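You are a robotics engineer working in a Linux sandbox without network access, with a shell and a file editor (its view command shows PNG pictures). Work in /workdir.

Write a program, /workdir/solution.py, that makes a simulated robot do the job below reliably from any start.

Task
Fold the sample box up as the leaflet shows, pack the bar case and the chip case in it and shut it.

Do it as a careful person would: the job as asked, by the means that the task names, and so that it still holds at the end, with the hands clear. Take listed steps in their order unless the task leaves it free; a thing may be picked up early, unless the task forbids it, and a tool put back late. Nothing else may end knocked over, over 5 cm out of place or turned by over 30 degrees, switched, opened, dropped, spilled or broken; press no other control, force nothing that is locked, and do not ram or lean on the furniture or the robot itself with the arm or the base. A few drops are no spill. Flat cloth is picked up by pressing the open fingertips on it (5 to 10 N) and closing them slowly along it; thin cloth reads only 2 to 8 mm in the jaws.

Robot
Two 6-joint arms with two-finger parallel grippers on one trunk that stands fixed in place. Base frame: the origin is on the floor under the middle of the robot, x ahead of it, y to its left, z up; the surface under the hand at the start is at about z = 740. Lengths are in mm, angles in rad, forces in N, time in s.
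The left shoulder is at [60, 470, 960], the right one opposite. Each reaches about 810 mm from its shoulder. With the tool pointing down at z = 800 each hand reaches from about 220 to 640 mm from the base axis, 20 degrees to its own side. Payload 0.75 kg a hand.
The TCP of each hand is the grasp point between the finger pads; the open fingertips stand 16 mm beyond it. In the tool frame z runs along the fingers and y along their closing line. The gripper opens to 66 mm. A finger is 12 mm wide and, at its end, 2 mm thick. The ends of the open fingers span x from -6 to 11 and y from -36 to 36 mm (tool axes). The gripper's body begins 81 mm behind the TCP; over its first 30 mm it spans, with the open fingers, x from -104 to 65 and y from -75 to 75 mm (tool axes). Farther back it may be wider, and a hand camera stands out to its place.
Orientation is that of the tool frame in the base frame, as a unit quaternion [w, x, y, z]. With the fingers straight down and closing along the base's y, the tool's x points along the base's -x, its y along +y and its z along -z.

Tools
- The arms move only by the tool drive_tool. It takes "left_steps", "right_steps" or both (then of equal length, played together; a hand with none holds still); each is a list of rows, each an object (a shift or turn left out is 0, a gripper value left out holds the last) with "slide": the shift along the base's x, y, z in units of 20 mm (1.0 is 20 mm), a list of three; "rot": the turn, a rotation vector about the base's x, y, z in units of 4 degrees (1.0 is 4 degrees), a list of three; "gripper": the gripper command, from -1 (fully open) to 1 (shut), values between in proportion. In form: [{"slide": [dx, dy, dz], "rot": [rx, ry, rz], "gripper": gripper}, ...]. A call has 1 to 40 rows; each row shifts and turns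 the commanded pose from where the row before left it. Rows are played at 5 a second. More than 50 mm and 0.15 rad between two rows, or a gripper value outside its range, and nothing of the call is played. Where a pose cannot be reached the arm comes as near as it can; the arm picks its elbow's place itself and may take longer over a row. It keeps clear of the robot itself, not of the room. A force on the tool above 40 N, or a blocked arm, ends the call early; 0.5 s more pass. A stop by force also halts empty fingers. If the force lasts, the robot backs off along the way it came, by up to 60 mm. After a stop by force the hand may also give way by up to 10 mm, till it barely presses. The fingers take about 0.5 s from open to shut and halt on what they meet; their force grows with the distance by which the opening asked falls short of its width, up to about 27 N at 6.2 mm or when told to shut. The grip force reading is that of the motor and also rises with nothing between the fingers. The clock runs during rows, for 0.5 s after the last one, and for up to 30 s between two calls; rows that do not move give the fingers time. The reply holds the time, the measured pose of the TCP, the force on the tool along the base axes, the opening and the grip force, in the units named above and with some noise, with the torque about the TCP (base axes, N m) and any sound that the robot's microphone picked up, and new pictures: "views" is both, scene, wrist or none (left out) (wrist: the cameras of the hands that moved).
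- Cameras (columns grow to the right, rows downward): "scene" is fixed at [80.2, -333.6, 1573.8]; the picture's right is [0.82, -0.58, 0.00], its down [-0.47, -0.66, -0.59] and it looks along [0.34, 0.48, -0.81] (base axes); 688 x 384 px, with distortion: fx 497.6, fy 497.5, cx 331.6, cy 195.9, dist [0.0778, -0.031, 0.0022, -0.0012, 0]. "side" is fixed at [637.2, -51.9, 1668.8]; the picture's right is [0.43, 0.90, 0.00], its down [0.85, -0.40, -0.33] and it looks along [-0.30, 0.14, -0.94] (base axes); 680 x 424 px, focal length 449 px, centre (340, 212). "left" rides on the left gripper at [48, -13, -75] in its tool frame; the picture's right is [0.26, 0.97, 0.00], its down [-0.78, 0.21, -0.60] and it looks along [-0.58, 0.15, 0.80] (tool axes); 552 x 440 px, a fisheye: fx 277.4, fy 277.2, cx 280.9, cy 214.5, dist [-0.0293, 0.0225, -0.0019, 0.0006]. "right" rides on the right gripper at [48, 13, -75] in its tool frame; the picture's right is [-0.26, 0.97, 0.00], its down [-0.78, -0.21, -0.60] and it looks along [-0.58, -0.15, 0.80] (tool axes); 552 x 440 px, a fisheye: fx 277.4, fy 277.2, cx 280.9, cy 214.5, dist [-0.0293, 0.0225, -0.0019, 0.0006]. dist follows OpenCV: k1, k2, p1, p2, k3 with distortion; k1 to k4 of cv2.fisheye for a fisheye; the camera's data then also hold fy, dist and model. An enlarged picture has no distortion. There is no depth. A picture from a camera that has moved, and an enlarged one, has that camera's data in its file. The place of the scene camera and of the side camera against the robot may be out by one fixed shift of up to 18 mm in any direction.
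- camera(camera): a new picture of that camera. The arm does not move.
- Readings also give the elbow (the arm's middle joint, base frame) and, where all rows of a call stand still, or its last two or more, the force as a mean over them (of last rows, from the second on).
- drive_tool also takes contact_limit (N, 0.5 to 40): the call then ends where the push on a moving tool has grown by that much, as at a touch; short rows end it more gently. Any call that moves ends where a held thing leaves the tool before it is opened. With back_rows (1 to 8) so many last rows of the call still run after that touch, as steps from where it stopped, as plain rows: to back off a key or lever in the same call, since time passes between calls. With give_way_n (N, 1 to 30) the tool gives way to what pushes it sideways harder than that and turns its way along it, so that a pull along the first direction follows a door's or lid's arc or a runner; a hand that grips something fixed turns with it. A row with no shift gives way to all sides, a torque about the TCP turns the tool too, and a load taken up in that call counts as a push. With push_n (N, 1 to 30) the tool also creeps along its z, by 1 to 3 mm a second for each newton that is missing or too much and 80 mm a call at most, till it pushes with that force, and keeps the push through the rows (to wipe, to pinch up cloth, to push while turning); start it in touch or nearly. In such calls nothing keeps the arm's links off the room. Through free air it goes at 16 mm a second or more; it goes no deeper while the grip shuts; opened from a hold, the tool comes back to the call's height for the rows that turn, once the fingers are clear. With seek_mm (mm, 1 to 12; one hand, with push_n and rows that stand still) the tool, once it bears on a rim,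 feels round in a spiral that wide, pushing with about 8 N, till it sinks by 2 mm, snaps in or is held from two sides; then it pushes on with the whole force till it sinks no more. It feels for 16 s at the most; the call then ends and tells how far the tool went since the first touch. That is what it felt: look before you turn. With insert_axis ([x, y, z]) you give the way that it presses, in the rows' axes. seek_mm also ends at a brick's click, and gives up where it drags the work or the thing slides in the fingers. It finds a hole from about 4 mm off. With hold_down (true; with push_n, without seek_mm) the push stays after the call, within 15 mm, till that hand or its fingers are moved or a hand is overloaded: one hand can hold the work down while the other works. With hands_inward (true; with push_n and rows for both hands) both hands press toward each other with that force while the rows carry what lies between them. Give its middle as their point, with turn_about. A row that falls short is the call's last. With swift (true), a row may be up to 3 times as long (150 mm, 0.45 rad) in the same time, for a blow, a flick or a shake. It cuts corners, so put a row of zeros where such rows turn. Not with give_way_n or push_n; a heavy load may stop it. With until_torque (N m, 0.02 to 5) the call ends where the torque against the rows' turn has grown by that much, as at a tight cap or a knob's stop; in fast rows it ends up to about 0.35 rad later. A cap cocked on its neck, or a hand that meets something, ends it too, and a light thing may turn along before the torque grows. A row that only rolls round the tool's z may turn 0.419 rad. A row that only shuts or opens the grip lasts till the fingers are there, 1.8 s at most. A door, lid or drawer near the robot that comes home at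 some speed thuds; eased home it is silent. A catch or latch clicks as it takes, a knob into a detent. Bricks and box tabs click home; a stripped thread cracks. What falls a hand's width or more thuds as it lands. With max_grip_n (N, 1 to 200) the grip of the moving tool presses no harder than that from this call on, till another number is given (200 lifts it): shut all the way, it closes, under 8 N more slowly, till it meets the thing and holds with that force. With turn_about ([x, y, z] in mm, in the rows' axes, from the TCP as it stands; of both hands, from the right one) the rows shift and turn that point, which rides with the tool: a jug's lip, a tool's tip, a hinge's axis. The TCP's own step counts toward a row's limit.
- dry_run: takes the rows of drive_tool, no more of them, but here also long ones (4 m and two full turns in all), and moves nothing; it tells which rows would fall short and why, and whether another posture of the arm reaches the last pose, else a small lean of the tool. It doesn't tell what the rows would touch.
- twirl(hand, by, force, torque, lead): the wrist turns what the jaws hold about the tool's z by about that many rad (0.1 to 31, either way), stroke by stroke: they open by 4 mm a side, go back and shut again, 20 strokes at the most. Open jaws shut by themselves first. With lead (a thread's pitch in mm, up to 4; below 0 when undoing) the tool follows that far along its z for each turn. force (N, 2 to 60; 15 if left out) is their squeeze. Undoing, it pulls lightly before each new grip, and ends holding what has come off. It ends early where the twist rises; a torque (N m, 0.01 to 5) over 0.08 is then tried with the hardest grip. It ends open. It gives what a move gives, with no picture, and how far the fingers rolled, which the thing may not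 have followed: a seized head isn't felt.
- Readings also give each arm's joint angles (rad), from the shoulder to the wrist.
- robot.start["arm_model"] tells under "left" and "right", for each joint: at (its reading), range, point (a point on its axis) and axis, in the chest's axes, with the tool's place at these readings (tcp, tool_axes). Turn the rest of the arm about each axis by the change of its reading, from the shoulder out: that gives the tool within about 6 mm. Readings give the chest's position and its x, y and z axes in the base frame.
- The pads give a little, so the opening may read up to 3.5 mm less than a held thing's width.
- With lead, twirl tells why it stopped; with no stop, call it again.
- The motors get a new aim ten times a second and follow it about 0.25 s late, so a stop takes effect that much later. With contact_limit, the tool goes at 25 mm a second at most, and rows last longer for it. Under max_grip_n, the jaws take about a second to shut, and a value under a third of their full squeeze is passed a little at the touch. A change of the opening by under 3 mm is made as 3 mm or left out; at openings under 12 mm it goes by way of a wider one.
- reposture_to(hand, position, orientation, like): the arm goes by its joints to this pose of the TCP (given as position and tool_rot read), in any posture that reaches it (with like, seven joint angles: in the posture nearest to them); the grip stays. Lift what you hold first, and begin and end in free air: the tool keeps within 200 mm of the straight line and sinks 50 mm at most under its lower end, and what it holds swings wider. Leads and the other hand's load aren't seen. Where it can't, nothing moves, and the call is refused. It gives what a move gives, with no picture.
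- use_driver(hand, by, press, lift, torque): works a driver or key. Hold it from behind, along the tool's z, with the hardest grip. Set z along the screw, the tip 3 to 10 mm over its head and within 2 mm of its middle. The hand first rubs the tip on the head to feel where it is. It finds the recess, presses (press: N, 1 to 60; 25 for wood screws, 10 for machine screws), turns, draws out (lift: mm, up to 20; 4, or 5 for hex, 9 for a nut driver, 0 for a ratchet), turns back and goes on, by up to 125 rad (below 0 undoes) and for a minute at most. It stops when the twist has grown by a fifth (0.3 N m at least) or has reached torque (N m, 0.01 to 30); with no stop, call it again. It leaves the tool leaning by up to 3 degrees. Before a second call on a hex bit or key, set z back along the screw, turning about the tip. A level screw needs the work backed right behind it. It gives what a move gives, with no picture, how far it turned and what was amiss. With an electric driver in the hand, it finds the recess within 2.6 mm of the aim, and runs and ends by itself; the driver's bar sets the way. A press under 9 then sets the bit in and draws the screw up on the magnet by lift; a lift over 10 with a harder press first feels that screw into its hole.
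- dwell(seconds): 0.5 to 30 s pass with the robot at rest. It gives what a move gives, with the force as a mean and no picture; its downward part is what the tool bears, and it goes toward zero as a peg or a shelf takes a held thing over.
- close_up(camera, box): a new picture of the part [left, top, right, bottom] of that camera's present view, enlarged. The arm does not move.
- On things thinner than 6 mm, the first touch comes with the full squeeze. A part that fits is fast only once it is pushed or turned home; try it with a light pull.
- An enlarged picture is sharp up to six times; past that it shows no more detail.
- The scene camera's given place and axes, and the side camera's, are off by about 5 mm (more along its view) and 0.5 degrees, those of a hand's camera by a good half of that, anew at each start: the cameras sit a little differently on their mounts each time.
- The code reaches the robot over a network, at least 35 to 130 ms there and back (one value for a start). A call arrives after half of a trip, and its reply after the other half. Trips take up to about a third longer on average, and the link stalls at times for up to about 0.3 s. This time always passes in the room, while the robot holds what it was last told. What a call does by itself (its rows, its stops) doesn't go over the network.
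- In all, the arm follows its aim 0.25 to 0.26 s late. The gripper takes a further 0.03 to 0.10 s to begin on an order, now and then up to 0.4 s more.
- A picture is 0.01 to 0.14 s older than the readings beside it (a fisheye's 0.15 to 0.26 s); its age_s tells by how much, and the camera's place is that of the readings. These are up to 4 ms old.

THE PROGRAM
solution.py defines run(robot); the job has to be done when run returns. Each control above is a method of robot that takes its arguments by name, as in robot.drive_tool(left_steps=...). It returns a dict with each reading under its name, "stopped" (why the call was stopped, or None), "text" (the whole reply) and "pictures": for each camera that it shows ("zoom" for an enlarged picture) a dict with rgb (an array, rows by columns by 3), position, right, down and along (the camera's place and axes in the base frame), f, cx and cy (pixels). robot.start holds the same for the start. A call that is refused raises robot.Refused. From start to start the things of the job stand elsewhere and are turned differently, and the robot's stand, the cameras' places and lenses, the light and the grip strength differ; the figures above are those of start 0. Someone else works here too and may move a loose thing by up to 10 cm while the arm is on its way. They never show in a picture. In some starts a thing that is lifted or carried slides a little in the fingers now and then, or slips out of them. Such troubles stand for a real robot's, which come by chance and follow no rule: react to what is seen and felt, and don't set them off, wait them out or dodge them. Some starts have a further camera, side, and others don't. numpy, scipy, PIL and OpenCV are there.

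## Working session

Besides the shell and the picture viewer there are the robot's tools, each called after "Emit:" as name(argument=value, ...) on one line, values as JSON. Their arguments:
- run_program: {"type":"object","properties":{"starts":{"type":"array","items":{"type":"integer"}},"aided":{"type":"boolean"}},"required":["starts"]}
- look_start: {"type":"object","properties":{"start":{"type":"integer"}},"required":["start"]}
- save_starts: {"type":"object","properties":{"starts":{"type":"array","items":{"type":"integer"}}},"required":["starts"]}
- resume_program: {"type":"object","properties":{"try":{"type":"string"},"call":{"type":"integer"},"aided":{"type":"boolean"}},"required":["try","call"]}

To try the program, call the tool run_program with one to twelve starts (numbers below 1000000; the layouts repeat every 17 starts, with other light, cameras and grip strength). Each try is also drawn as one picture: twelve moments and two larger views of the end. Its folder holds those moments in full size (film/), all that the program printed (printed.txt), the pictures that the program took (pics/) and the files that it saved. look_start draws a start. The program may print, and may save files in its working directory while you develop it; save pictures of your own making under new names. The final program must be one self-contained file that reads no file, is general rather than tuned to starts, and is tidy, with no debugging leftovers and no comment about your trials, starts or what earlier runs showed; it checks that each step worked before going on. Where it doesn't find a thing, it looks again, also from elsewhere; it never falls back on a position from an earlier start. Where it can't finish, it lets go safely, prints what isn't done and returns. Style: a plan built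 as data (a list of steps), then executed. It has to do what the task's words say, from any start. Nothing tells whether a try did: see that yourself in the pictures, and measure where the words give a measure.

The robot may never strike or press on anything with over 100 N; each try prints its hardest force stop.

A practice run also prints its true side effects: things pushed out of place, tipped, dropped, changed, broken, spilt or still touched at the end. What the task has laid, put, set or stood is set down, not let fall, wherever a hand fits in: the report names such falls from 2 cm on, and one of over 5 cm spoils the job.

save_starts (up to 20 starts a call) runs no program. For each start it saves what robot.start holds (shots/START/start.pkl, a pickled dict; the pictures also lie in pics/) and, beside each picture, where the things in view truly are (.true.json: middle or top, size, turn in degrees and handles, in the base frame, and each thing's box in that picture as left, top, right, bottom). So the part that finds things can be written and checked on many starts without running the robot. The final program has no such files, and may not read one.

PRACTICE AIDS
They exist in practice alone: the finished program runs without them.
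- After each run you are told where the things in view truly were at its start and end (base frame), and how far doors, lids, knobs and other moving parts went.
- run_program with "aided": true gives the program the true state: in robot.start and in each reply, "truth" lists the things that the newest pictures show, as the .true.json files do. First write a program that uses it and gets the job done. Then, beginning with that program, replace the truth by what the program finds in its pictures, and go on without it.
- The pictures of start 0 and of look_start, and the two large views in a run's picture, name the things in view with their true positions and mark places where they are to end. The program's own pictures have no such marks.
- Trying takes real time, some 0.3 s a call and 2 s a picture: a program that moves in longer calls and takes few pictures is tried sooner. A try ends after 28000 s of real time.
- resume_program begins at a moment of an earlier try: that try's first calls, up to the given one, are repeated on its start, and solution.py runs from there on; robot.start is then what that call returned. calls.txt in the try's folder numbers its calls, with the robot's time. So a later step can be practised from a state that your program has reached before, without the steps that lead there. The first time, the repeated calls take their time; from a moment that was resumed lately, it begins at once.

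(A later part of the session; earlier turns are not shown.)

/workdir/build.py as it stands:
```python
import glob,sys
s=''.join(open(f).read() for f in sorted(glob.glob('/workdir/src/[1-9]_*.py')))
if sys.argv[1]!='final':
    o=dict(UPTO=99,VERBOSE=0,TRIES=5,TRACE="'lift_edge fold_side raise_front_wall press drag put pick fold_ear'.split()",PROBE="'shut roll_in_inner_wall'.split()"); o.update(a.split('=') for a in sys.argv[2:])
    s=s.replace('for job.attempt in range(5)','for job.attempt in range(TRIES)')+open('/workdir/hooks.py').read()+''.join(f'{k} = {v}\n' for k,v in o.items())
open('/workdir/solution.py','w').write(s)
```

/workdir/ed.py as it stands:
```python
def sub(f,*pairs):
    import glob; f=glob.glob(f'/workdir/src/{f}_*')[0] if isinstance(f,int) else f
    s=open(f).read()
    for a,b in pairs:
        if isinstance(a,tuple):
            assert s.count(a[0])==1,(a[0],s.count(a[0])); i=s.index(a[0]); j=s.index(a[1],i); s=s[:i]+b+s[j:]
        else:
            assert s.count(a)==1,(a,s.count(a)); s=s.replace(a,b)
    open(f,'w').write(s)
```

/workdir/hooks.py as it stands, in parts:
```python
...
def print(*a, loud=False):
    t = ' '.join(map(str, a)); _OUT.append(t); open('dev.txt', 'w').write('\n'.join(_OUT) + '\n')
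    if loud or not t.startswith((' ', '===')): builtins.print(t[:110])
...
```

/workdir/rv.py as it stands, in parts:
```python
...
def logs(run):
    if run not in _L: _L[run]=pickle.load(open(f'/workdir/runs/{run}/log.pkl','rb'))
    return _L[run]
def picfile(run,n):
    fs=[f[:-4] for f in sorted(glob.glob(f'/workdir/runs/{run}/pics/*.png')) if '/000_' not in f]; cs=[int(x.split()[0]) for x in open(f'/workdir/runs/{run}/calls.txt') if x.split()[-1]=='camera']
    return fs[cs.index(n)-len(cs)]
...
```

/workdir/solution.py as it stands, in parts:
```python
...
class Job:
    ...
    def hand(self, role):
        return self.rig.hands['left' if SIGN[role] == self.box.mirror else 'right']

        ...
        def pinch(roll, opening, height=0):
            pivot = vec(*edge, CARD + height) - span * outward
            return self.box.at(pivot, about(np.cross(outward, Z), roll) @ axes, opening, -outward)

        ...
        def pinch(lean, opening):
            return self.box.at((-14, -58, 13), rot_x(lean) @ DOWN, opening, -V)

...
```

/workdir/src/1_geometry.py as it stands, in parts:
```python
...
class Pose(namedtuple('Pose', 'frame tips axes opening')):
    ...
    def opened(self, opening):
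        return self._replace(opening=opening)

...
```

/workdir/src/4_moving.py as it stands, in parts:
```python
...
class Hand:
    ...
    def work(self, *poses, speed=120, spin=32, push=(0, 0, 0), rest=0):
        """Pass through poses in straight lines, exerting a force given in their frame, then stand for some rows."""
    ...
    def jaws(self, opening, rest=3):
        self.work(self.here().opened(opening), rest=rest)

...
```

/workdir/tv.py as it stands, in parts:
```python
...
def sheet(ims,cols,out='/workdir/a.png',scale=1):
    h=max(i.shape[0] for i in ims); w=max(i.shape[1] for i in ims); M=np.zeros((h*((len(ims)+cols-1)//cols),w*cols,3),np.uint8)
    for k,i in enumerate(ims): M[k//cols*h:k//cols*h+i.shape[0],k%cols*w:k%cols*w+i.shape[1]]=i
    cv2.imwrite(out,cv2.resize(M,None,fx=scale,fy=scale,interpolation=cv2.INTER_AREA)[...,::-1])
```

View /workdir/a.png

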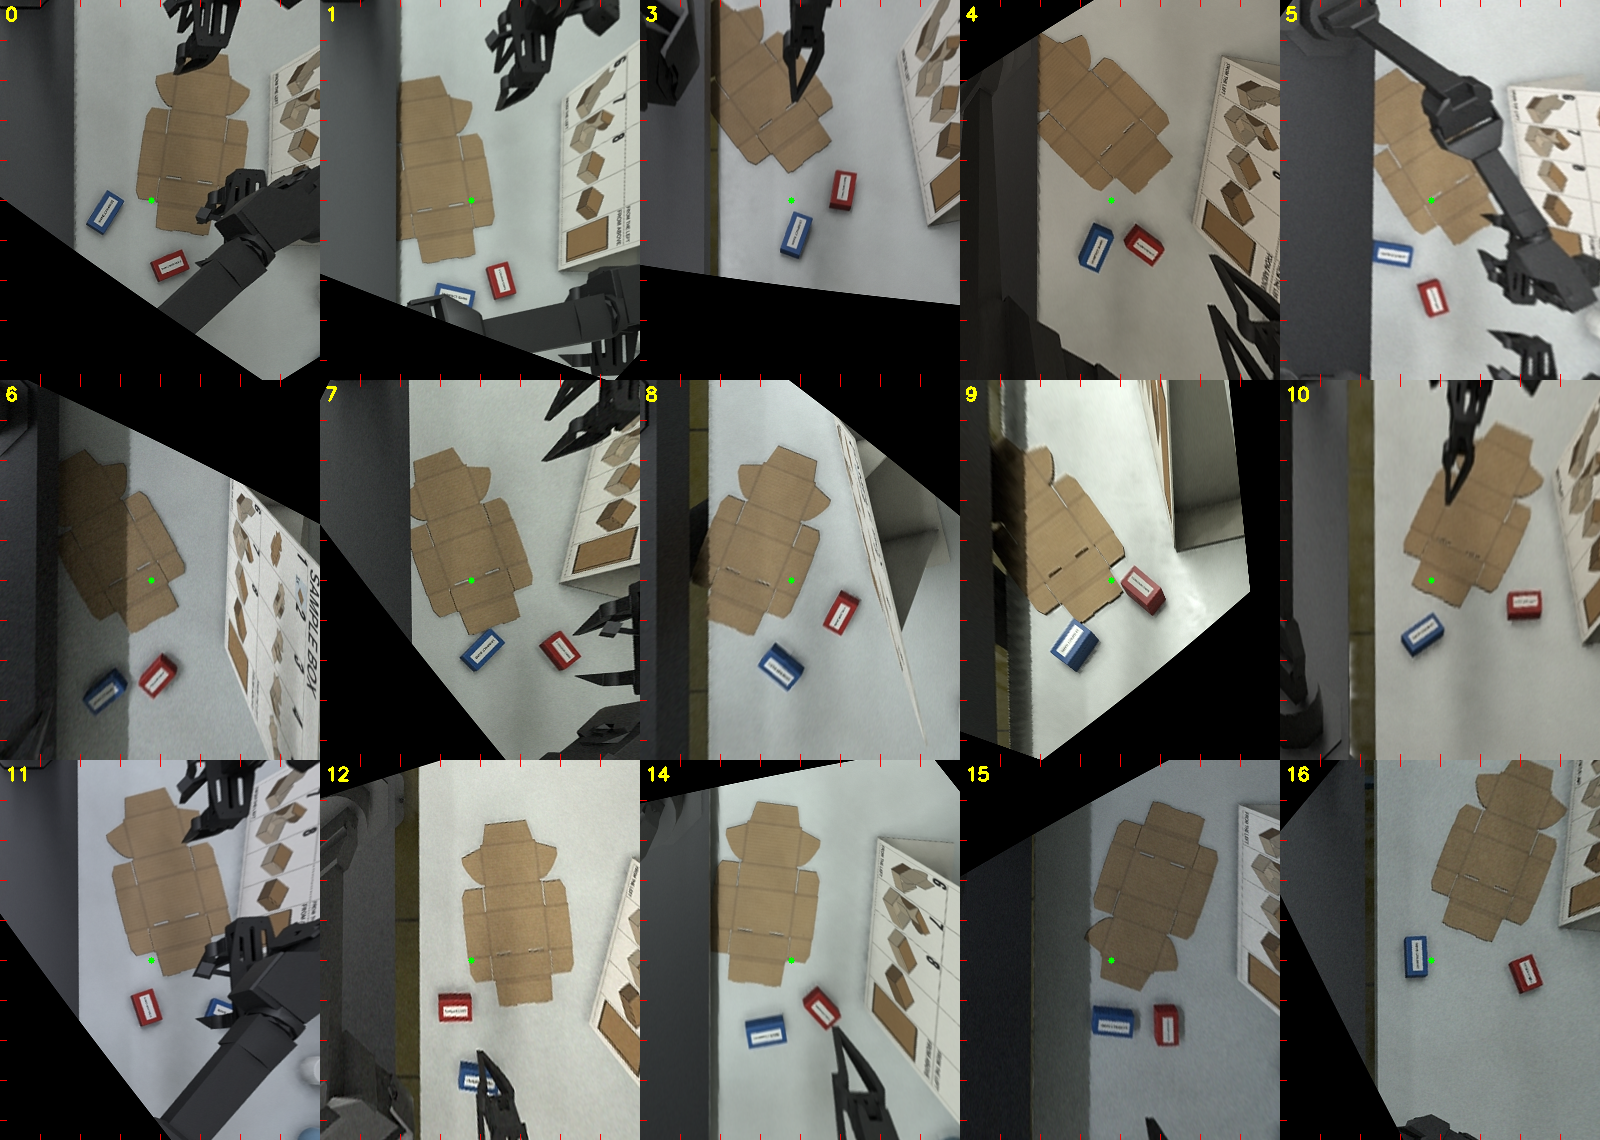

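```bash
cd /workdir; sed -n '177,400p' runs/056_start17/dev.txt | cut -c1-150 | grep -v "fold_ear\|press:" | head -120; ls runs/056_start17/film | head -20
```

```text
=== 4 learn the errors of both hands | call 390 t 719
   errors [ 16.6   7.5 -11.7 -54.4  13.  -55.2] [-19.6  -7.7   5.9  44.2   3.9  10.6]
  [391]l sam 195/0 mv[ 0.1 -1.  -0.1] d[ 0.7 -0.6  0.3]
  [392]r sam 159/0 mv[-0.4  2.2  0. ] d[0.4 1.5 0.3]
  [394]r sam 125/0 mv[ 1.4 -1.5 -0.1] d[1.8 0.1 0.2]
  [398]l sam 129/0 mv[0.3 0.3 0.2] d[2.1 0.4 0.4]
    [403]l lift_edge:10 e[-1.1  3.3  0.4] F[ 2  1 22] w65.3/0.1
    [404]l lift_edge:11 e[-1.4  3.6  0.5] F[-2  1 18] w62.7/6.4
    [405]l lift_edge:12 e[-0.  3.  0.] F[-5  7 14] w60.7/2.1
    [406]l lift_edge:13 e[ 0.   0.6 -0.3] F[-7  6  3] w66.0/0.0
    [407]l lift_edge:14 e[-0.1 -0.3 -1.1] F[  7 -10  -4] w66.0/0.0
  [408]l sam 164/0 mv[-0.1 -0.   0.1] d[1.9 0.4 0.5] ns=14/14
    [409]l fold_side:16 e[-1.   0.9 -1.3] F[ 5 -7 -3] w66.0/0.0
    [410]l fold_side:17 e[-0.8  2.9 -1.3] F[-1  1  2] w66.0/0.0
    [411]l fold_side:19 e[-1.5 -4.2  2.3] F[-10   9   4] w66.0/0.1
    [412]l fold_side:20 e[-2.4 -4.5  5. ] F[-18  12  16] w66.0/0.2
    [414]l fold_side:22 e[ 2.4 -3.8  0.4] F[ 0  1 -5] w66.0/0.1
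  [415]l sam 173/0 mv[ 2.3  0.5 -0.9] d[ 2.2  0.9 -0.4] ns=87/88 nbe=-8/-13 nfe=-12/-12
=== 5 fold up the near side | call 416 t 771
    [417]r drag:4 e[-17.5  -3.3   1.8] F[ 6 -2 14] w55.4/0.0
    [418]r drag:5 e[-1.9 -1.7  1.2] F[-5 -7 21] w55.8/0.0
  [419]r sam 89/0 mv[ 6.2 -2.   0.4] d[ 1.2 -1.2  0. ] ns=90/88 nbe=-8/-13 nfe=-12/-12
    [420]r drag:4 e[-12.9  -1.6   1.6] F[ 5 -5 28] w55.4/0.1
    [421]r drag:5 e[-1.5 -1.3  1.2] F[-4 -5 21] w55.8/0.0
  [422]r sam 89/0 mv[6.4 0.  0. ] d[ 1.4 -1.2  0. ] nbe=-8/-13 nfe=-12/-12
    [423]r drag:4 e[-12.   -1.3   1.5] F[ 7 -2 25] w54.8/0.0
    [424]r drag:5 e[-1.3 -0.7  1.2] F[-4 -6 22] w55.8/0.0
  [425]r sam 86/0 mv[6.2 0.3 0. ] d[ 1.2 -1.9  0. ] nbe=-8/-13 nfe=-12/-12
  [427]l sam 109/0 mv[ 0.1 -0.1  0.1] d[ 1.4 -2.   0.1] nbe=-8/-13 nfe=-19/-12
    [432]l lift_edge:10 e[-1.   0.4  1.2] F[-1  1 16] w66.0/0.1
    [433]l lift_edge:11 e[-0.2  2.3  1.3] F[-4  7  8] w63.0/7.9
    [434]l lift_edge:12 e[-1.4  2.3  1.1] F[ 1  0 14] w60.7/3.1
    [435]l lift_edge:13 e[-0.1  1.1  1.4] F[-3  2 -2] w66.0/0.0
    [436]l lift_edge:14 e[ 0.8 -2.1  3.2] F[-13  10   1] w66.0/0.1
  [437]l sam 98/0 mv[-0.7  1.3  0.5] d[ 1.7 -0.7 -0.4] fs=14/14 nbe=-8/-12 nfe=-19/-12
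    [438]l fold_side:16 e[ 2.6 -1.9  4.1] F[-15  11   1] w66.0/0.0
    [439]l fold_side:17 e[0.2 0.1 1.3] F[ 2 -2  2] w66.0/0.1
    [440]l fold_side:19 e[4.4 1.5 0.2] F[11 -9 -1] w66.0/0.0
    [441]l fold_side:20 e[2.4 4.1 4.2] F[17 -7  6] w66.0/0.1
    [443]l fold_side:22 e[ 0.1 -0.1 -7.4] F[ 9 -8 -3] w66.0/0.0
  [444]l sam 115/0 mv[-4.6  3.5  2.5] d[ 3.1 -1.2 -0.9] fs=87/86 fbe=-3/-6 ffe=-7/-6 nbe=-8/-12 nfe=-18/-12
=== 6 fold up the far side | call 445 t 819
  [447]l sam 155/0 mv[-4.1  3.1  0.4] d[-1.   1.9 -0.5] fbe=-7/-6 ffe=-7/-6 nbe=-13/-12 nfe=-18/-12
  [458]l sam 223/0 mv[ 2.6 -0.2  0.3] d[ 2.6  0.8 -0.2] fbe=-8/-6 ffe=-7/-6 nbe=91/91 nfe=-12/-12
=== 7 fold in the near back ear | call 459 t 856
  [461]l sam 177/1 mv[-1.1 -1.9 -0.1] d[ 1.5 -1.1 -0.3] fbe=-6/-6 ffe=-5/-6 nfe=-12/-12
  [471]l sam 189/0 mv[ 2.7  2.2 -0.9] d[ 1.2  2.1 -0.2] fbe=94/91 ffe=-6/-6 nfe=-12/-12
=== 8 fold in the far back ear | call 472 t 888
  [478]l sam 202/0 mv[-0.8 -2.9 -0.1] d[ 0.4 -0.8 -0.2] ffe=-7/-6 nfe=-12/-12
  [479]r sam 130/0 mv[-0.4  1.4 -0.1] d[ 0.   0.7 -0.3] ffe=-5/-6 nfe=-12/-12
  [481]l sam 124/0 mv[0.6 0.7 0.4] d[0.7 1.4 0.1] ffe=-5/-6 nfe=-12/-12
  [488]r sam 190/0 mv[ 0.3 -2.5 -0.3] d[ 1.  -0.1 -0.2] ffe=-6/-6 nfe=-13
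  [499]r sam 130/0 mv[-0.  -2.1  0.3] d[-0.  -1.2  0.1] ffe=94/92 nfe=-13
=== 9 fold in the far front ear | call 500 t 945
  [502]r sam 90/0 mv[ 0.6  0.2 -0.1] d[ 0.6 -1.  -0. ] nfe=-12/-12
  [511]r sam 120/0 mv[ 0.3  0.8 -0.1] d[ 0.9 -0.2 -0.1] nfe=91/92
=== 10 fold in the near front ear | call 512 t 977
  [516]l sam 201/0 mv[-0.6  3.2  0.4] d[0.2 3.  0.3]
  [524]r sam 72/0 mv[-3.4 -4.2 -0.5] d[-0.2 -1.2 -0.2]
    [529]r lift_edge:10 e[-1.8 -1.4 -1.2] F[ 1  0 12] w66.0/0.1
    [530]r lift_edge:11 e[-1.8 -1.6 -1.3] F[-3 -7 11] w59.7/3.7
    [531]r lift_edge:12 e[ 1.9  0.6 -0.9] F[-4 -8 12] w59.1/2.9
    [532]r lift_edge:13 e[ 3.   2.9 -3.1] F[ 7  8 -4] w65.7/0.1
    [533]r lift_edge:14 e[ 3.1  4.6 -0.2] F[ 8  9 -2] w66.0/0.0
  [534]r sam 55/0 mv[0.7 0.7 1. ] d[ 0.5 -1.6 -0.2] iw=7/7
    [535]r raise_front_wall:10 e[2.6 3.7 0.2] F[ 8  6 -4] w60.1/0.0
    [536]r raise_front_wall:11 e[0.4 0.8 0.2] F[2 0 3] w52.1/0.0
    [537]r raise_front_wall:12 e[ 2.3 -3.5  1.6] F[-7 -9  2] w52.5/0.9
    [539]r raise_front_wall:14 e[-0.5 -1.9  0.9] F[ 6  4 -4] w60.1/0.1
  [540]r sam 110/0 mv[ 0.5  2.6 -0.1] d[ 1.   1.1 -0.4] fw=50/50
=== 11 raise the front wall | call 541 t 1024
   STOP[545] stopped in row 17 (right hand): the held thing left the tool; the commanded pose is now the measured
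  [555]r sam 96/21 mv[-4.3 -2.6 -0. ] d[ 0.7  0.5 -0.4] fw=51/52 wt=80/54 iw=100/56
roll in the inner wall: the front wall stands at 51 degrees
    [561]l withdraw:5 e[ 3.  -4.6 11. ] F[ 8 -5  0] w66.0/0.2
  [564]l sam 182/0 mv[-0.8  0.5  0.1] d[-0.1  1.  -0.3] fw=52/52 wt=74/54 iw=100/56
  [565]r sam 98/2 mv[-1.  -1.4 -0.1] d[-1.1 -0.4 -0.3] fw=52/52 wt=74/54 iw=100/56
  [566]l sam 182/0 mv[0.6 1.  0. ] d[-0.6  0.6 -0.3]
  [567]r sam 96/3 mv[-0.4  0.7 -0. ] d[-0.9  1.2 -0.4]
  [569]l sam 163/13 mv[-0.4  2.4  0.5] d[-1.3  3.6  0.2] fw=49/52
    [576]r roll_in_inner_wall:16 e[-0.5  5.3 21.1] F[-11 -15  20] w61.7/0.1
   STOP[577] stopped in row 6 (right hand): the force on the tool passed its limit at 40 N (the readings are from
roll in the inner wall: stopped in row 6 (right hand): the force on the tool passed its limit at 40 N (the readings are from after the stop)
  [586]l sam 186/0 mv[ 0.   0.3 -0.2] d[-0.3 -0.1 -0. ] fw=49/52 wt=68/54 iw=100/50
  [587]r sam 98/2 mv[-2.9 -4.4 -0.1] d[-3.2 -4.4 -0.2] fw=54/52 wt=68/54 iw=100/50
  [588]l sam 187/0 mv[1.8 3.7 0. ] d[-1.4 -0.8 -0.2]
  [589]r sam 95/2 mv[-1.6 -1.7 -0.2] d[-3.  -2.5 -0.3]
  [591]l sam 164/14 mv[1.1 5.4 0.7] d[-1.9  2.9  0.4]
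    [599]r roll_in_inner_wall:16 e[ 0.2  5.7 20.5] F[ -9 -12  18] w61.1/0.1
   STOP[600] stopped in row 7 (right hand): the force on the tool passed its limit at 40 N (the readings are from
roll in the inner wall: stopped in row 7 (right hand): the force on the tool passed its limit at 40 N (the readings are from after the stop)
Not done: roll in the inner wall
00_0s.png
01_34s.png
02_74s.png
03_124s.png
04_175s.png
05_254s.png
06_407s.png
07_561s.png
08_734s.png
09_861s.png
10_1013s.png
11_1140s.png
```

```bash
cd /workdir; ls runs/056_start17; sed -n '541,556p' runs/056_start17/calls.txt | cut -c1-250; python3 - <<'E'
import pickle
from rv import *
L,M=logs('056_start17')
for l in L:
    if l['n'] in (511,516,524,534,540,555,564): print(l['n'],{''.join(w[0] for w in k.split()):round(v) for k,v in l['ta'].items()}, l['truth'].get('sample box',{}).get('centre'), l['truth'].get('sample box',{}).get('yaw'))
from PIL import Image
ims=[np.array(Image.open(picfile('056_start17',n)+'.png').convert('RGB')) for n in (524,540,555,564,565,569)]
sheet(ims,3)
E
grep -n "roll_in" runs/054_start13/dev.txt runs/055_start2/dev.txt | cut -c1-170 | head -30
```

```text
calls.txt
dev.txt
film
film.png
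log.pkl
pics
printed.txt
solution.py
state.pkl
541 1024.1 s dwell
542 1025.7 s drive_tool
543 1027.2 s drive_tool
544 1031.6 s drive_tool
545 1035.9 s drive_tool
546 1036.7 s drive_tool
547 1038.7 s drive_tool
548 1040.9 s drive_tool
549 1043.0 s drive_tool
550 1045.1 s drive_tool
551 1047.3 s drive_tool
552 1048.6 s drive_tool
553 1050.0 s drive_tool
554 1051.7 s drive_tool
555 1051.8 s camera
556 1053.5 s drive_tool
511 {'bw': 0, 'l': 1, 'nbe': 91, 'fbe': 91, 'nfe': 92, 'nw': 1, 'fw': 0, 'ffe': 92, 'ns': 89, 'fs': 87, 'f': 1} [368.0, 5.0, 741.0] -2.0
516 {'fs': 87, 'fbe': 91, 'ffe': 92, 'nfe': 92, 'ns': 89, 'bw': 0, 'nbe': 91, 'fw': 1, 'wt': 0, 'iw': 0, 'l': 0} [368.0, 5.0, 742.0] -2.0
524 {'fs': 90, 'fbe': 91, 'ffe': 91, 'iw': 0, 'wt': 0, 'bw': 0, 'fw': 1, 'nbe': 91, 'nfe': 91, 'ns': 89, 'l': 0} [365.0, 5.0, 741.0] -2.0
534 {'fs': 90, 'fbe': 91, 'iw': 7, 'ffe': 91, 'wt': 0, 'fw': 1, 'bw': 0, 'nbe': 91, 'nfe': 91, 'ns': 89, 'l': 0} [365.0, 6.0, 741.0] -1.0
540 {'fs': 90, 'fbe': 91, 'iw': 9, 'ffe': 91, 'bw': 0, 'wt': 1, 'nbe': 91, 'fw': 1, 'nfe': 91, 'ns': 89, 'l': 0} [365.0, 6.0, 741.0] -1.0
555 {'fs': 89, 'fbe': 91, 'ffe': 89, 'wt': 54, 'iw': 56, 'bw': 0, 'nbe': 91, 'fw': 1, 'nfe': 89, 'ns': 89, 'l': 0} [361.0, 4.0, 741.0] -1.0
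564 {'f': 0, 'l': 0, 'nw': 1, 'wt': 54, 'fw': 52, 'iw': 56, 'bw': 0, 'nbe': 91, 'nfe': 89, 'fbe': 91, 'ffe': 89} [361.0, 4.0, 741.0] -1.0
runs/055_start2/dev.txt:186:    [313]r roll_in_inner_wall:14 e[ 2.2 -0.1  2.6] F[ 8  2 -4] w65.9/0.0
runs/055_start2/dev.txt:187:    [314]r roll_in_inner_wall:15 e[-0.7  0.1 -3.3] F[-6 -3  3] w65.9/0.0
runs/055_start2/dev.txt:188:    [315]r roll_in_inner_wall:16 e[ 1.8 -1.3  3.7] F[-6 -9  3] w62.4/0.0
runs/055_start2/dev.txt:190:    [317]r roll_in_inner_wall:18 e[2.1 1.7 8.6] F[ 8  8 -1] w30.0/1.2
runs/055_start2/dev.txt:192:    [319]r roll_in_inner_wall:21 e[ 1.6 -0.3  5.5] F[ 7  8 -3] w18.9/15.3
runs/055_start2/dev.txt:194:    [321]r roll_in_inner_wall:21 e[1.4 0.6 5.6] F[10 10 -2] w15.7/23.2
runs/055_start2/dev.txt:196:    [323]r roll_in_inner_wall:21 e[1.  3.1 6. ] F[12 14 -2] w19.7/29.4
runs/055_start2/dev.txt:198:    [325]r roll_in_inner_wall:22 e[0.9 2.7 5.9] F[4 8 8] w19.7/28.2
runs/055_start2/dev.txt:200:    [327]r roll_in_inner_wall:23 e[ 1.  -1.9  6.2] F[ -7 -10   6] w8.6/12.9
runs/055_start2/dev.txt:202:    [329]r roll_in_inner_wall:24 e[-0.7  1.4  3. ] F[-3 -3  2] w28.6/0.0
runs/055_start2/dev.txt:204:    [331]r roll_in_inner_wall:25 e[0.  0.9 2.5] F[-1 -1 -4] w28.6/0.1
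runs/055_start2/dev.txt:205:    [332]r roll_in_inner_wall:26 e[0.3 0.6 3.2] F[ 7  6 -2] w65.6/0.0grep: runs/054_start13/dev.txt: No such file or directory
```

View /workdir/a.png

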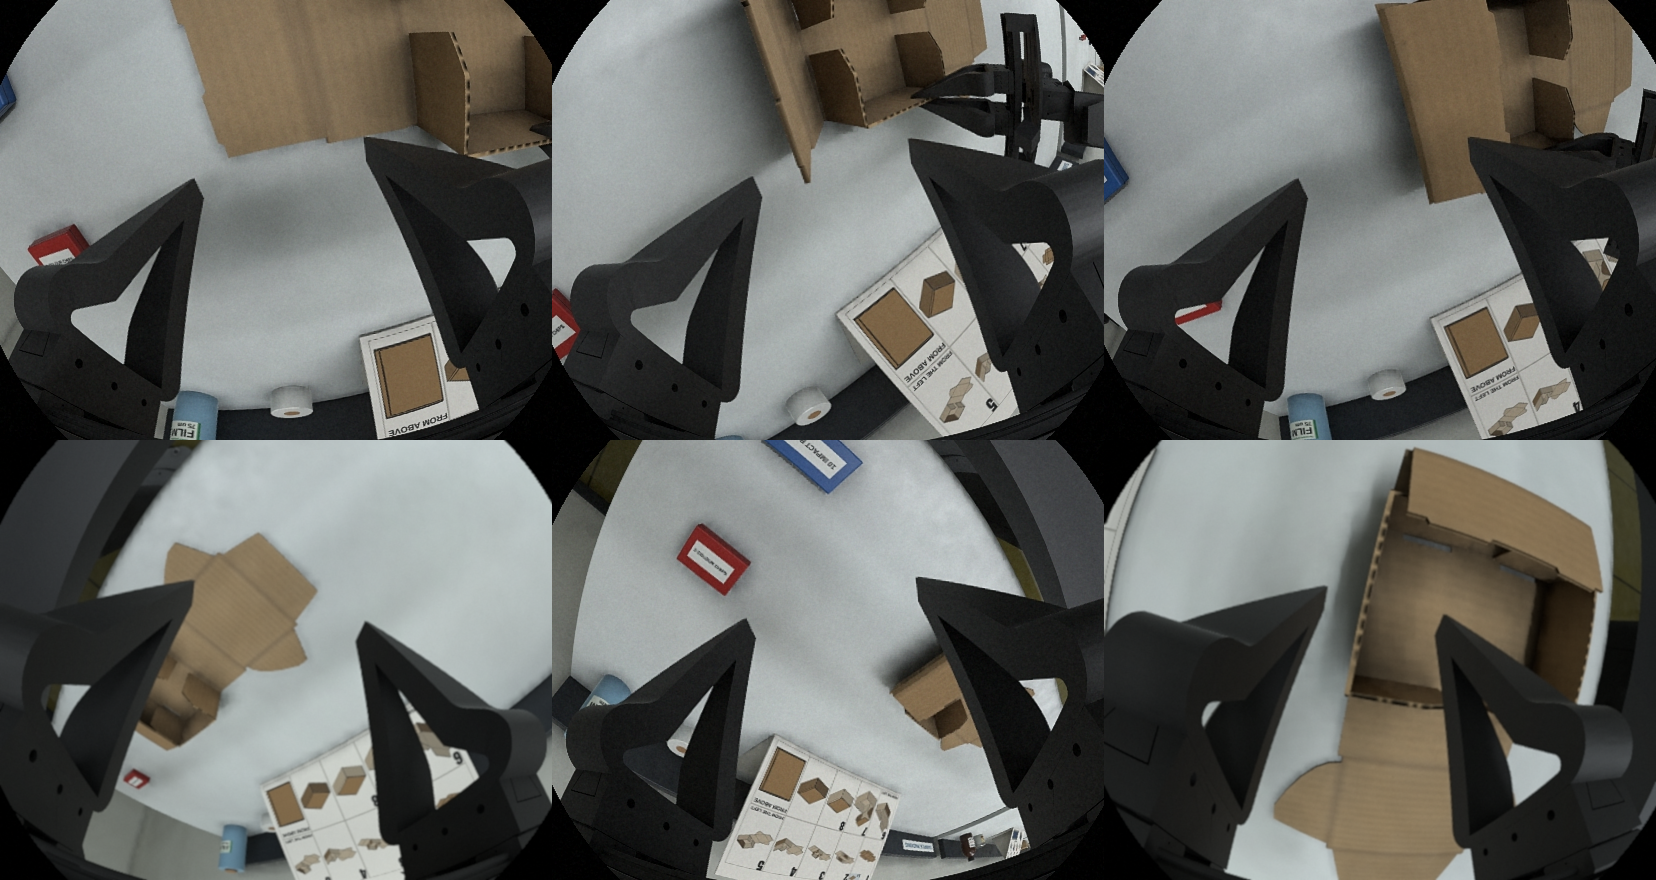

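```bash
cd /workdir; sed -n 184,222p runs/055_start2/dev.txt | cut -c1-170; python3 build.py dev UPTO=13 TRIES=1 VERBOSE=1 "PROBE=['roll_in_inner_wall']"
```

```text
  [311]r sam 106/0 mv[-0.1  3.3 -0.1] d[0.3 0.5 0.3] fw=49/49
=== 11 raise the front wall | call 312 t 572
    [313]r roll_in_inner_wall:14 e[ 2.2 -0.1  2.6] F[ 8  2 -4] w65.9/0.0
    [314]r roll_in_inner_wall:15 e[-0.7  0.1 -3.3] F[-6 -3  3] w65.9/0.0
    [315]r roll_in_inner_wall:16 e[ 1.8 -1.3  3.7] F[-6 -9  3] w62.4/0.0
       box 361 0 741 4.0 0 fbe=90 ffe=91 fs=90 fw=90 iw=23 nbe=90 nfe=91 ns=90 wt=59
    [317]r roll_in_inner_wall:18 e[2.1 1.7 8.6] F[ 8  8 -1] w30.0/1.2
       box 361 0 741 4.0 0 iw=57 wt=98
    [319]r roll_in_inner_wall:21 e[ 1.6 -0.3  5.5] F[ 7  8 -3] w18.9/15.3
       box 361 0 741 4.0 0 ffe=90 fw=89 iw=81 wt=85
    [321]r roll_in_inner_wall:21 e[1.4 0.6 5.6] F[10 10 -2] w15.7/23.2
       box 361 0 742 4.0 0 iw=103 wt=69
    [323]r roll_in_inner_wall:21 e[1.  3.1 6. ] F[12 14 -2] w19.7/29.4
       box 360 -2 742 5.0 0 iw=102 wt=66
    [325]r roll_in_inner_wall:22 e[0.9 2.7 5.9] F[4 8 8] w19.7/28.2
       box 360 -2 742 5.0 0 
    [327]r roll_in_inner_wall:23 e[ 1.  -1.9  6.2] F[ -7 -10   6] w8.6/12.9
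       box 360 -2 741 5.0 0 iw=107 wt=73
    [329]r roll_in_inner_wall:24 e[-0.7  1.4  3. ] F[-3 -3  2] w28.6/0.0
       box 360 -2 741 5.0 0 iw=103 wt=76
    [331]r roll_in_inner_wall:25 e[0.  0.9 2.5] F[-1 -1 -4] w28.6/0.1
    [332]r roll_in_inner_wall:26 e[0.3 0.6 3.2] F[ 7  6 -2] w65.6/0.0
       box 360 -2 741 5.0 0 
  [334]r sam 148/0 mv[-2.1 -1.3  0.7] d[0.2 0.2 0. ] fw=88/90
=== 12 roll in the inner wall | call 335 t 601
  [342]l sam 176/2 mv[ 2.8 -2.3 -0.8] d[ 0.1 -0.1  0.2]
  [343]r sam 112/7 mv[2.4 1.7 0.4] d[2.5 1.6 0.6]
  [345]r sam 127/8 mv[-1.1 -2.  -0.2] d[ 1.4 -0.4  0.4]
   ![350] heard: click, click
    [350]r press:7 e[-2.  -1.9  1.4] F[ 2  1 20] w55.6/0.1
=== 13 seat the tabs | call 353 t 630
  [355]l sam 175/2 mv[-0.3  0.3 -0.1] d[ 1.1 -0.   0.2]
  [356]r sam 107/7 mv[1.6 1.6 0.4] d[2.7 1.6 0.6]
  [358]r sam 74/7 mv[-2.2 -3.6 -0.3] d[ 0.5 -2.   0.3]
    [363]r press:7 e[-2.6 -2.2  2.1] F[ 6  8 23] w55.6/0.1
  [365]l sam 68/0 mv[ 2.  -1.3 -0.2] d[ 2.4 -0.3  0.1]
    [370]l lift_edge:10 e[-1.9  1.7  0.1] F[ 0  0 19] w61.3/0.0
    [371]l lift_edge:11 e[-2.   1.4 -0.1] F[-5  8 12] w55.4/5.2
    [372]l lift_edge:12 e[-1.2 -0.9 -0.7] F[-7  8 15] w50.8/0.2
```

Emit:
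resume_program(try="056_start17", call=541, aided=true)

```text
start 17: the program ran to its end; ended at 1053 s after 23 calls; force stops 1, the hardest at 40 N; side effects: sample box right side is still touched; picture: runs/057_start17/film.png
truly, at the start (base frame, mm): sample box middle [482.0, 92.0, 741.0], turned -8.0 degrees; bar case middle [266.0, -41.0, 748.0], turned -122.0 degrees; sample box inside top [483.0, 94.0, 743.0], turned -8.0 degrees; chip case middle [425.0, -170.0, 748.0], turned -157.0 degrees; sample box left side middle [383.0, 106.0, 741.0], turned to -0.0 degrees (shut 90.0, open 0.0); sample box left back ear middle [394.0, 188.0, 741.0], turned to 0.0 degrees (shut 90.0, open 0.0); sample box left front ear middle [371.0, 24.0, 741.0], turned to -0.0 degrees (shut 90.0, open 0.0); sample box inner wall middle [462.0, -57.0, 741.0], turned to -0.0 degrees (shut 90.0, open 0.0); sample box wall top middle [466.0, -25.0, 741.0], turned to -0.0 degrees (shut 90.0, open 0.0); sample box back wall middle [494.0, 177.0, 741.0], turned to -0.0 degrees (shut 90.0, open 0.0); sample box left lid wing middle [420.0, 271.0, 741.0], turned to 0.0 degrees (shut 90.0, open 0.0); sample box front wall middle [471.0, 7.0, 741.0], turned to -0.0 degrees (shut 90.0, open 0.0); sample box lid middle [505.0, 257.0, 741.0], turned to -0.0 degrees (shut 90.0, open 0.0); sample box right side middle [582.0, 78.0, 741.0], turned to -0.0 degrees (shut 90.0, open 0.0); sample box right back ear middle [593.0, 160.0, 741.0], turned to 0.0 degrees (shut 90.0, open 0.0); sample box right front ear middle [571.0, -4.0, 741.0], turned to -0.0 degrees (shut 90.0, open 0.0)
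truly, at the end (base frame, mm): sample box middle [361.0, 4.0, 741.0], turned -1.0 degrees; bar case middle [288.0, -369.0, 748.0], turned -90.0 degrees; sample box inside top [362.0, 6.0, 743.0], turned -1.0 degrees; chip case middle [457.0, -372.0, 748.0], turned 90.0 degrees; sample box right side middle [433.0, 3.0, 771.0], turned to 89.1 degrees (shut 90.0, open 0.0); sample box right back ear middle [405.0, 56.0, 771.0], turned to 91.3 degrees (shut 90.0, open 0.0); sample box right front ear middle [403.0, -50.0, 771.0], turned to 88.8 degrees (shut 90.0, open 0.0); sample box wall top middle [360.0, -87.0, 791.0], turned to 53.5 degrees (shut 90.0, open 0.0); sample box inner wall middle [361.0, -59.0, 802.0], turned to 58.3 degrees (shut 90.0, open 0.0); sample box back wall middle [363.0, 90.0, 741.0], turned to 0.1 degrees (shut 90.0, open 0.0); sample box left back ear middle [320.0, 57.0, 771.0], turned to 91.1 degrees (shut 90.0, open 0.0); sample box front wall middle [360.0, -71.0, 765.0], turned to 51.9 degrees (shut 90.0, open 0.0); sample box left front ear middle [318.0, -49.0, 771.0], turned to 89.5 degrees (shut 90.0, open 0.0); sample box left side middle [290.0, 5.0, 771.0], turned to 89.3 degrees (shut 90.0, open 0.0); sample box right lid wing middle [451.0, 171.0, 742.0], turned to 0.6 degrees (shut 90.0, open 0.0); sample box lid middle [364.0, 170.0, 742.0], turned to 0.0 degrees (shut 90.0, open 0.0)
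truly, parts that move: sample box left side turns from 90 (shut) to 0 (open) degrees: -0 at the start, -0 to 148.9 on the way, 89.3 at the end; sample box left back ear turns from 90 (shut) to 0 (open) degrees: 0 at the start, -28.7 to 153.5 on the way, 91.1 at the end; sample box left front ear turns from 90 (shut) to 0 (open) degrees: -0 at the start, -28.4 to 153.7 on the way, 89.5 at the end; sample box inner wall turns from 90 (shut) to 0 (open) degrees: -0 at the start, -0 to 100.7 on the way, 58.3 at the end; sample box wall top turns from 90 (shut) to 0 (open) degrees: -0 at the start, -0.8 to 97.7 on the way, 53.5 at the end; sample box back wall turns from 90 (shut) to 0 (open) degrees: -0 at the start, -0.6 to 0.2 on the way, 0.1 at the end; sample box left lid wing turns from 90 (shut) to 0 (open) degrees: 0 at the start, 0 to 0.8 on the way, 0.6 at the end; sample box front wall turns from 90 (shut) to 0 (open) degrees: -0 at the start, -2.2 to 90.5 on the way, 51.9 at the end
roll in the inner wall: the front wall stands at 52 degrees
Not done: roll in the inner wall
```

```bash
cd /workdir; cat runs/057_start17/dev.txt | cut -c1-170; grep -n "12 roll" -B3 runs/056_start32/dev.txt | cut -c1-170
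```

```text
    [542]r roll_in_inner_wall:14 e[ 0.9 -0.7  1.2] F[ 7  4 -5] w66.0/0.1
    [543]r roll_in_inner_wall:15 e[-0.4 -0.8 -0.3] F[-5 -4  3] w66.0/0.1
    [544]r roll_in_inner_wall:16 e[ 1.2 -0.4  3. ] F[ -6 -10   3] w62.0/0.0
       box 364 7 741 -2.0 0 fbe=91 ffe=92 fs=90 fw=90 iw=21 nbe=91 nfe=91 ns=89 wt=60
   STOP[546] stopped in row 17 (right hand): the held thing left the tool; the commanded pose is now the measured
    [547]r roll_in_inner_wall:18 e[ 2.2 -0.3  2.4] F[ 6 11 -1] w27.1/0.5
       box 364 7 741 -2.0 0 iw=61 wt=98
    [549]r roll_in_inner_wall:21 e[ 2.1 -1.7 -0.3] F[ 9 13 -4] w20.8/12.0
       box 364 7 741 -2.0 0 ffe=90 fw=89 iw=79 nfe=90 wt=86
    [551]r roll_in_inner_wall:21 e[ 1.3 -1.7 -0.6] F[10 15 -4] w16.8/21.4
       box 363 5 742 -1.0 0 iw=101 wt=71
    [553]r roll_in_inner_wall:21 e[ 0.8 -0.1  0.4] F[ 7 12 -5] w20.8/21.0
       box 361 3 743 0.0 1 iw=99 wt=69
    [555]r roll_in_inner_wall:22 e[0.7 0.  0.5] F[1 4 4] w20.8/21.1
       box 361 3 743 0.0 2 
    [557]r roll_in_inner_wall:23 e[ 0.4 -1.7  1.7] F[ -6 -11   4] w14.2/16.0
       box 362 4 741 -1.0 0 wt=73
    [559]r roll_in_inner_wall:24 e[ 1.1 -1.8 -0. ] F[-1 -1  2] w34.3/0.0
       box 362 4 741 -1.0 0 iw=100
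    [561]r roll_in_inner_wall:25 e[ 2.1 -1.3 -3.3] F[-1  0 -4] w34.3/0.0
    [562]r roll_in_inner_wall:26 e[ 2.  -1.6 -0.6] F[ 7  7 -2] w66.0/0.1
       box 361 4 741 -1.0 0 fw=52 iw=58 wt=54
  [564]r sam 108/21 mv[-3.8 -3.5  0.2] d[ 1.2 -0.5 -0.2] fw=52/52 wt=80/54 iw=100/58 fbe=95/91
roll in the inner wall: the front wall stands at 52 degrees
Not done: roll in the inner wall
321-  [640]l sam 107/0 mv[-0.4 -2.3  0.2] d[1.9 1.7 0. ] fw=49/49
322-=== 11 raise the front wall | call 641 t 1180
323-  [654]l sam 127/0 mv[-4.1  1.6 -0.1] d[ 1.8  2.3 -0.1] fw=88/90 wt=80/76
324:=== 12 roll in the inner wall | call 655 t 1208
```

```bash
cd /workdir; sed -n '324,420p' runs/056_start32/dev.txt | cut -c1-150 | grep -v "press:\|lift_edge"; sed -n '222,300p' runs/055_start2/dev.txt | cut -c1-150| grep -v "press:\|lift_edge\|put:\|pick:"
```

```text
=== 12 roll in the inner wall | call 655 t 1208
  [662]l sam 110/0 mv[ 5.9 -0.8 -0. ] d[-0.4 -0.5 -0.1]
  [663]r sam 173/0 mv[1.2 1.7 0.2] d[0.8 1.2 0. ]
  [665]l sam 119/0 mv[ 1.1 -1.   0.3] d[2.  0.2 0.3]
   ![668] heard: click, click
=== 13 seat the tabs | call 671 t 1234
  [673]l sam 112/0 mv[-1.1  1.7 -0.6] d[ 0.9 -1.  -0.3]
  [674]r sam 171/0 mv[0.3 1.8 0.3] d[ 1.1  0.7 -0. ]
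  [676]l sam 88/0 mv[0.7 0.3 0.3] d[1.8 1.1 0.3]
  [683]r sam 66/0 mv[ 0.6 -2.2 -0.6] d[ 2.4 -1.2 -0.3]
  [693]r sam 64/0 mv[-0.2 -0.4  0.1] d[ 3.2 -1.6 -0.2] f=15/15
  [704]r sam 193/0 mv[-1.1  2.1 -0. ] d[ 2.1 -0.4 -0.2] bw=43/45 lid=8
  [705]r sam 193/0 mv[ 0.1  0.4 -0. ] d[ 2.2 -0.  -0.2] bw=43/45
=== 14 raise the back wall | call 706 t 1301
  [722]r sam 185/0 mv[-0.8 -0.1 -0.3] d[ 2.5 -0.1 -0.6] bw=36/37
  [723]r sam 185/0 mv[-0.1 -0.4 -0. ] d[ 2.4 -0.5 -0.6] fw=83
fold in the far wing: the far wing stands at 83 degrees
  [730]l sam 117/0 mv[1.6 0.6 0.6] d[ 1.   0.1 -0. ] bw=37/38 fw=84/83
  [731]r sam 114/0 mv[0.4 1.3 0.2] d[1.4 1.4 0.1] bw=36/38 fw=82/83
  [732]l sam 116/0 mv[ 0.2 -0.6 -0. ] d[1.5 0.8 0.1]
  [733]r sam 115/0 mv[0.2 0.4 0.1] d[1.7 1.2 0.2]
  [735]l sam 84/0 mv[ 1.  -0.8  0.3] d[2.7 0.4 0.5] lid=10/6
  [746]r sam 181/0 mv[-0.9 -0.1 -0.9] d[ 2.8  0.3 -0.4] bw=36/38
  [747]r sam 179/0 mv[-0.8 -0.3  0.1] d[ 2.  -0.  -0.3] fw=95
=== 15 fold in the far wing | call 748 t 1408
  [764]r sam 190/0 mv[ 0.5 -0.2  0.3] d[ 2.5 -0.2  0. ] bw=32/34 nw=92/76
  [765]r sam 190/0 mv[ 0.  -0.2 -0.1] d[ 2.5 -0.4 -0.1] nw=93/76
=== 16 fold in the near wing | call 766 t 1458
  [770]l sam 96/10 mv[0.5 1.2 0.6] d[3.  0.8 0.5]
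  [775]r sam 177/0 mv[-1.2 -0.8 -0.4] d[ 1.8 -0.1  0.1] wt=85/87 bw=32/34
  [785]r sam 218/0 mv[1.1 1.1 0.4] d[ 1.9  0.  -0.5] wt=85/91 iw=95/88 bw=40/43
  [786]r sam 217/0 mv[ 0.6 -0.5 -0. ] d[ 2.5 -0.5 -0.5] f=54/53
=== 17 fold in the flap | call 787 t 1496
  [792]l sam 124/0 mv[-1.   1.5 -0. ] d[ 1.5  1.  -0.6]
  [793]r sam 105/0 mv[-1.   0.9  0.7] d[0.5 1.8 0.1]
    [794]r pick:13 e[-0.6  1.4 -3.9] F[-8  4  2] w65.9/0.0
  [795]r chi 68/0 mv[2.2 0.3 0.2] d[ 3.2  1.6 -0.6]
    [796]r pick:19 e[-2.2  0.3 -0. ] F[3 0 4] w65.9/0.1
    [797]r pick:20 e[ 1.6 -0.9 -0.3] F[-7  5  2] w65.9/0.0
    [798]r pick:20 e[-0.2  0.1 -1.3] F[ 9 -4 -4] w65.9/0.1
    [799]r pick:20 e[-0.3 -0.1 -0.5] F[ 7 -2 -4] w65.9/0.0
  [800]r chi 58/0 mv[-2.9 -1.3 -0.4] d[ 0.3  0.2 -1. ]
    [801]r pick:22 e[-1.   1.4  1.9] F[ 3 -2  2] w65.9/0.0
    [802]r pick:23 e[0.6 0.1 1.5] F[-5  4  2] w51.1/21.8
    [803]r put:3 e[ 3.  -1.3  0.8] F[ 0  0 -7] w51.1/22.2
    [804]r put:5 e[ 3.1 -0.4  3.1] F[-7 19 -6] w51.1/21.7
    [805]r put:5 e[-2.5  1.4 -0.1] F[ 0 -3  4] w51.1/21.6
    [806]r put:6 e[ 1.2 -1.3 -0.5] F[-6 12  0] w51.1/21.9
    [807]r put:6 e[ 0.3 -1.2 -0.4] F[  5 -10  -2] w51.1/22.3
    [808]r put:6 e[-1.   2.7 -5.1] F[  9 -18  -2] w51.1/21.7
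    [809]r put:7 e[0.4 1.4 3. ] F[ 2 -3  2] w51.1/21.7
    [810]r put:11 e[-0.6  0.8  2.7] F[-4  9  2] w60.8/0.1
    [811]r put:12 e[ 0.2 -2.1 -1.1] F[ 0  2 -5] w60.8/0.0
  [812]r chi 65/0 mv[-1.1 -3.9 -0. ] d[ 1.4 -0.   0.1]
=== 18 pack the chip case | call 813 t 1538
  [816]l sam 123/0 mv[ 0.1 -0.4 -0.4] d[ 0.7  1.4 -0.3]
  [817]r sam 98/0 mv[0.1 0.5 0.1] d[ 0.7  1.9 -0.2]
    [818]r pick:13 e[-4.1  1.  -0.8] F[ 1 -1  5] w65.9/0.0
  [819]r bar 51/0 mv[ 0.9 -0.1 -0.1] d[ 2.   1.8 -0.9]
    [820]r pick:19 e[-1.5  1.8 -0.3] F[ 3 -1  4] w65.9/0.2
    [821]r pick:20 e[ 0.3 -0.1 -0.6] F[-5  4  1] w65.9/0.1
  [822]r bar 50/0 mv[-0.2 -1.1  0.1] d[ 1.9  0.8 -0.8]
    [823]r pick:22 e[-0.3 -0.7  0.9] F[ 2 -1  4] w65.9/0.0
    [824]r pick:23 e[-0.7  0.2 -0.2] F[ 2 -1  8] w49.1/21.9
    [825]r put:3 e[ 3.7 -3.8  3.2] F[ 0 -1 -7] w49.1/21.7
    [826]r put:5 e[ 4.6 -1.9 -0.1] F[-7 18 -6] w49.1/22.1
    [827]r put:5 e[-2.5  1.2 -0.1] F[ 2 -5  3] w49.1/21.9
    [828]r put:6 e[ 0.5 -0.5 -0. ] F[-8 15 -2] w49.1/22.0
    [829]r put:7 e[-0.8  0.3  0.3] F[ 2 -3  3] w49.1/21.9
    [830]r put:11 e[-0.6 -0.1  0.4] F[-7 15  2] w59.3/0.1
    [831]r put:12 e[ 0.1 -2.9 -3.3] F[ 0  2 -6] w59.3/0.1
  [832]r bar 9/1 mv[ 0.4 36.1 -0.1] d[ 2.2 39.  -0.3]
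pack the bar case: the bar case does not lie in the box
  [838]l sam 119/0 mv[ 0.  -0.9 -0.1] d[ 0.8  1.1 -0.3]
  [839]r sam 94/0 mv[-0.2  1.2  0.3] d[0.6 2.3 0.1] f=49/53
  [840]l sam 119/0 mv[ 0.3 -1.2 -0.3] d[ 0.9  1.1 -0.3]
  [841]r sam 80/0 mv[-0.3  0.6  0.2] d[ 0.6  1.7 -0. ]
  [845] locate bar case 0.55 [ 847.2 -446.   128. ]
  [847]r bar 0/28 mv[-0. -0. -0.] d[ 482.2 -453.   -46. ] BAD
pack the bar case: the bar case is not as it was
  [854]l sam 120/0 mv[-0.2 -0.6 -0.2] d[ 0.5  1.1 -0.3]
  [855]r sam 83/0 mv[0.1 0.7 0.2] d[ 0.6  1.8 -0.1]
  [856]l sam 120/0 mv[-0.2 -0.6 -0.1] d[ 0.4  1.2 -0.2]
  [857]r sam 82/0 mv[1.1 3.1 0.2] d[ 1.5  4.3 -0.1]
  [861] locate bar case 0.56 [423.2  -2.  112. ]
  [863]r bar 0/0 mv[0. 0. 0.] d[  75.2 -170.   -82. ]
  [865]r bar 0/57 mv[0. 0. 0.] d[  80.2 -194.   -83. ] BAD
pack the bar case: the bar case is not as it was
  [375]l sam 64/0 mv[ 0.3 -0.5  0. ] d[2.7 0.2 0.1] f=11/11
  [386]l sam 195/0 mv[-0.7 -1.1  0.4] d[ 3.1 -0.9  0.5] bw=43/45 lid=9
  [387]l sam 194/0 mv[-0.2 -0.3 -0. ] d[ 2.8 -1.2  0.5] bw=43/45
=== 14 raise the back wall | call 388 t 698
  [404]l sam 190/0 mv[-1.   0.5  0.4] d[ 1.9 -0.7 -0.1] bw=41/42
  [405]l sam 189/0 mv[ 0.2  0.1 -0. ] d[ 2.  -0.6 -0.1] fw=92
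=== 15 fold in the far wing | call 406 t 746
  [422]l sam 202/0 mv[0.6 0.5 0. ] d[ 2.6 -0.1 -0. ] bw=36/38
  [423]l sam 203/0 mv[0.2 0.  0.1] d[ 2.8 -0.   0. ] nw=92/93
=== 16 fold in the near wing | call 424 t 795
  [428]r sam 98/11 mv[-2.5 -0.4 -0.5] d[ 0.3 -0.4 -0.5]
  [433]l sam 216/0 mv[ 0.5  1.3 -0.4] d[0.9 0.9 0.1] wt=85/93 iw=95/86 bw=38/38
  [444]l sam 226/9 mv[ 0.7 -2.6  0.4] d[2.6 0.3 0.6] bw=39/41
  [445]l sam 227/7 mv[ 0.6 -0.2  0.1] d[3.2 0.  0.6] f=54/54
=== 17 fold in the flap | call 446 t 833
  [451]l sam 71/0 mv[-2.4  1.  -0.1] d[0.8 2.  0.5]
  [452]r sam 123/0 mv[-0.4 -3.1  0.1] d[ 0.4 -1.1  0.6]
  [454]r chi 65/0 mv[ 1.  -0.4 -0. ] d[3.7 1.  0.1]
  [459]r chi 60/0 mv[-1.5 -0.2  0. ] d[2.2 0.8 0.1]
=== 18 pack the chip case | call 470 t 872
  [473]l sam 74/1 mv[-0.3  2.  -0.3] d[0.  0.8 0.3]
  [474]r sam 126/0 mv[ 0.8 -1.8  0.4] d[ 0.8 -0.9  0.7]
  [476]r bar 63/0 mv[0.9 0.1 0.2] d[3.6 0.5 0.7]
  [481]r bar 37/0 mv[-3.5 -0.7  0.9] d[ 0.1 -0.3  1.6]
=== 19 pack the bar case | call 492 t 902
  [495]l sam 68/1 mv[-0.2  1.8 -0.2] d[0.8 0.9 0.5]
  [496]r sam 121/0 mv[ 0.1 -2.2  0.2] d[ 0.9 -1.2  0.7]
  [498]r sam 107/11 mv[-1.   0.9 -0.4] d[-0.1 -0.3  0.2]
  [502]l sam 230/0 mv[ 1.9 -0.8  0. ] d[ 1.8 -1.2  0.2] bw=38/40
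    [503]l shut:16 e[-0.5  1.   3.4] F[ 7 -5 -1] w0.0/23.0
    [504]l shut:17 e[-0.3  2.8 -6.4] F[-4  4  5] w0.0/22.8
    [505]l shut:18 e[1.7 1.  0.2] F[-5  7  4] w0.0/23.0
    [506]l shut:19 e[ 2.7 -1.5  0. ] F[ 0  2 -5] w0.0/23.1
    [507]l shut:20 e[0.4 0.3 2.3] F[-5  9  3] w0.0/22.6
    [508]l shut:21 e[-2.1  1.1  1.5] F[-6 12  1] w64.3/0.7
    [509]l shut:23 e[-2.2 -0.1 -0. ] F[-6 11  1] w64.3/0.4
    [510]l shut:23 e[ 0.  -1.   0.1] F[-6 11  0] w64.0/0.1
    [511]l shut:23 e[ 0.6 -0.5 -0.4] F[ 5 -9  0] w64.0/0.2
    [512]l shut:24 e[2.  1.4 3.4] F[-5 11  2] w64.3/0.6
       box 362 -14 741 3.0 0 bw=86 fw=92 f=88 iw=85 lid=49 nw=92 wt=95
    [514]l shut:25 e[2.1 1.9 6.8] F[ 0 -5  3] w60.2/1.3
       box 362 -14 741 3.0 0 bw=82 f=103 lid=58
    [516]l shut:26 e[1.7 3.2 6. ] F[  5 -14   5] w64.0/1.1
       box 362 -14 741 3.0 0 bw=85 f=102 lid=69
```

```bash
cd /workdir
python3 - <<'E'
from ed import sub
sub(6,(("        for lean, opening in ((8, 22), (16, 15), (22, 10)):","        hand.jaws(hand.width + 20"),
'''        hand.work(pinch(8, 22).opened(16), spin=10, rest=4)
        for _ in range(5):
            hand.work(pinch(16, hand.width).opened(0), spin=10, rest=3)
            hand.work(pinch(-2, hand.width).opened(None), spin=20, rest=2)
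            if hand.width < 10.5:
                break
'''))
E
python3 build.py dev UPTO=12 TRIES=1 VERBOSE=1 "PROBE=['roll_in_inner_wall']"
```

```text
(no output)
```

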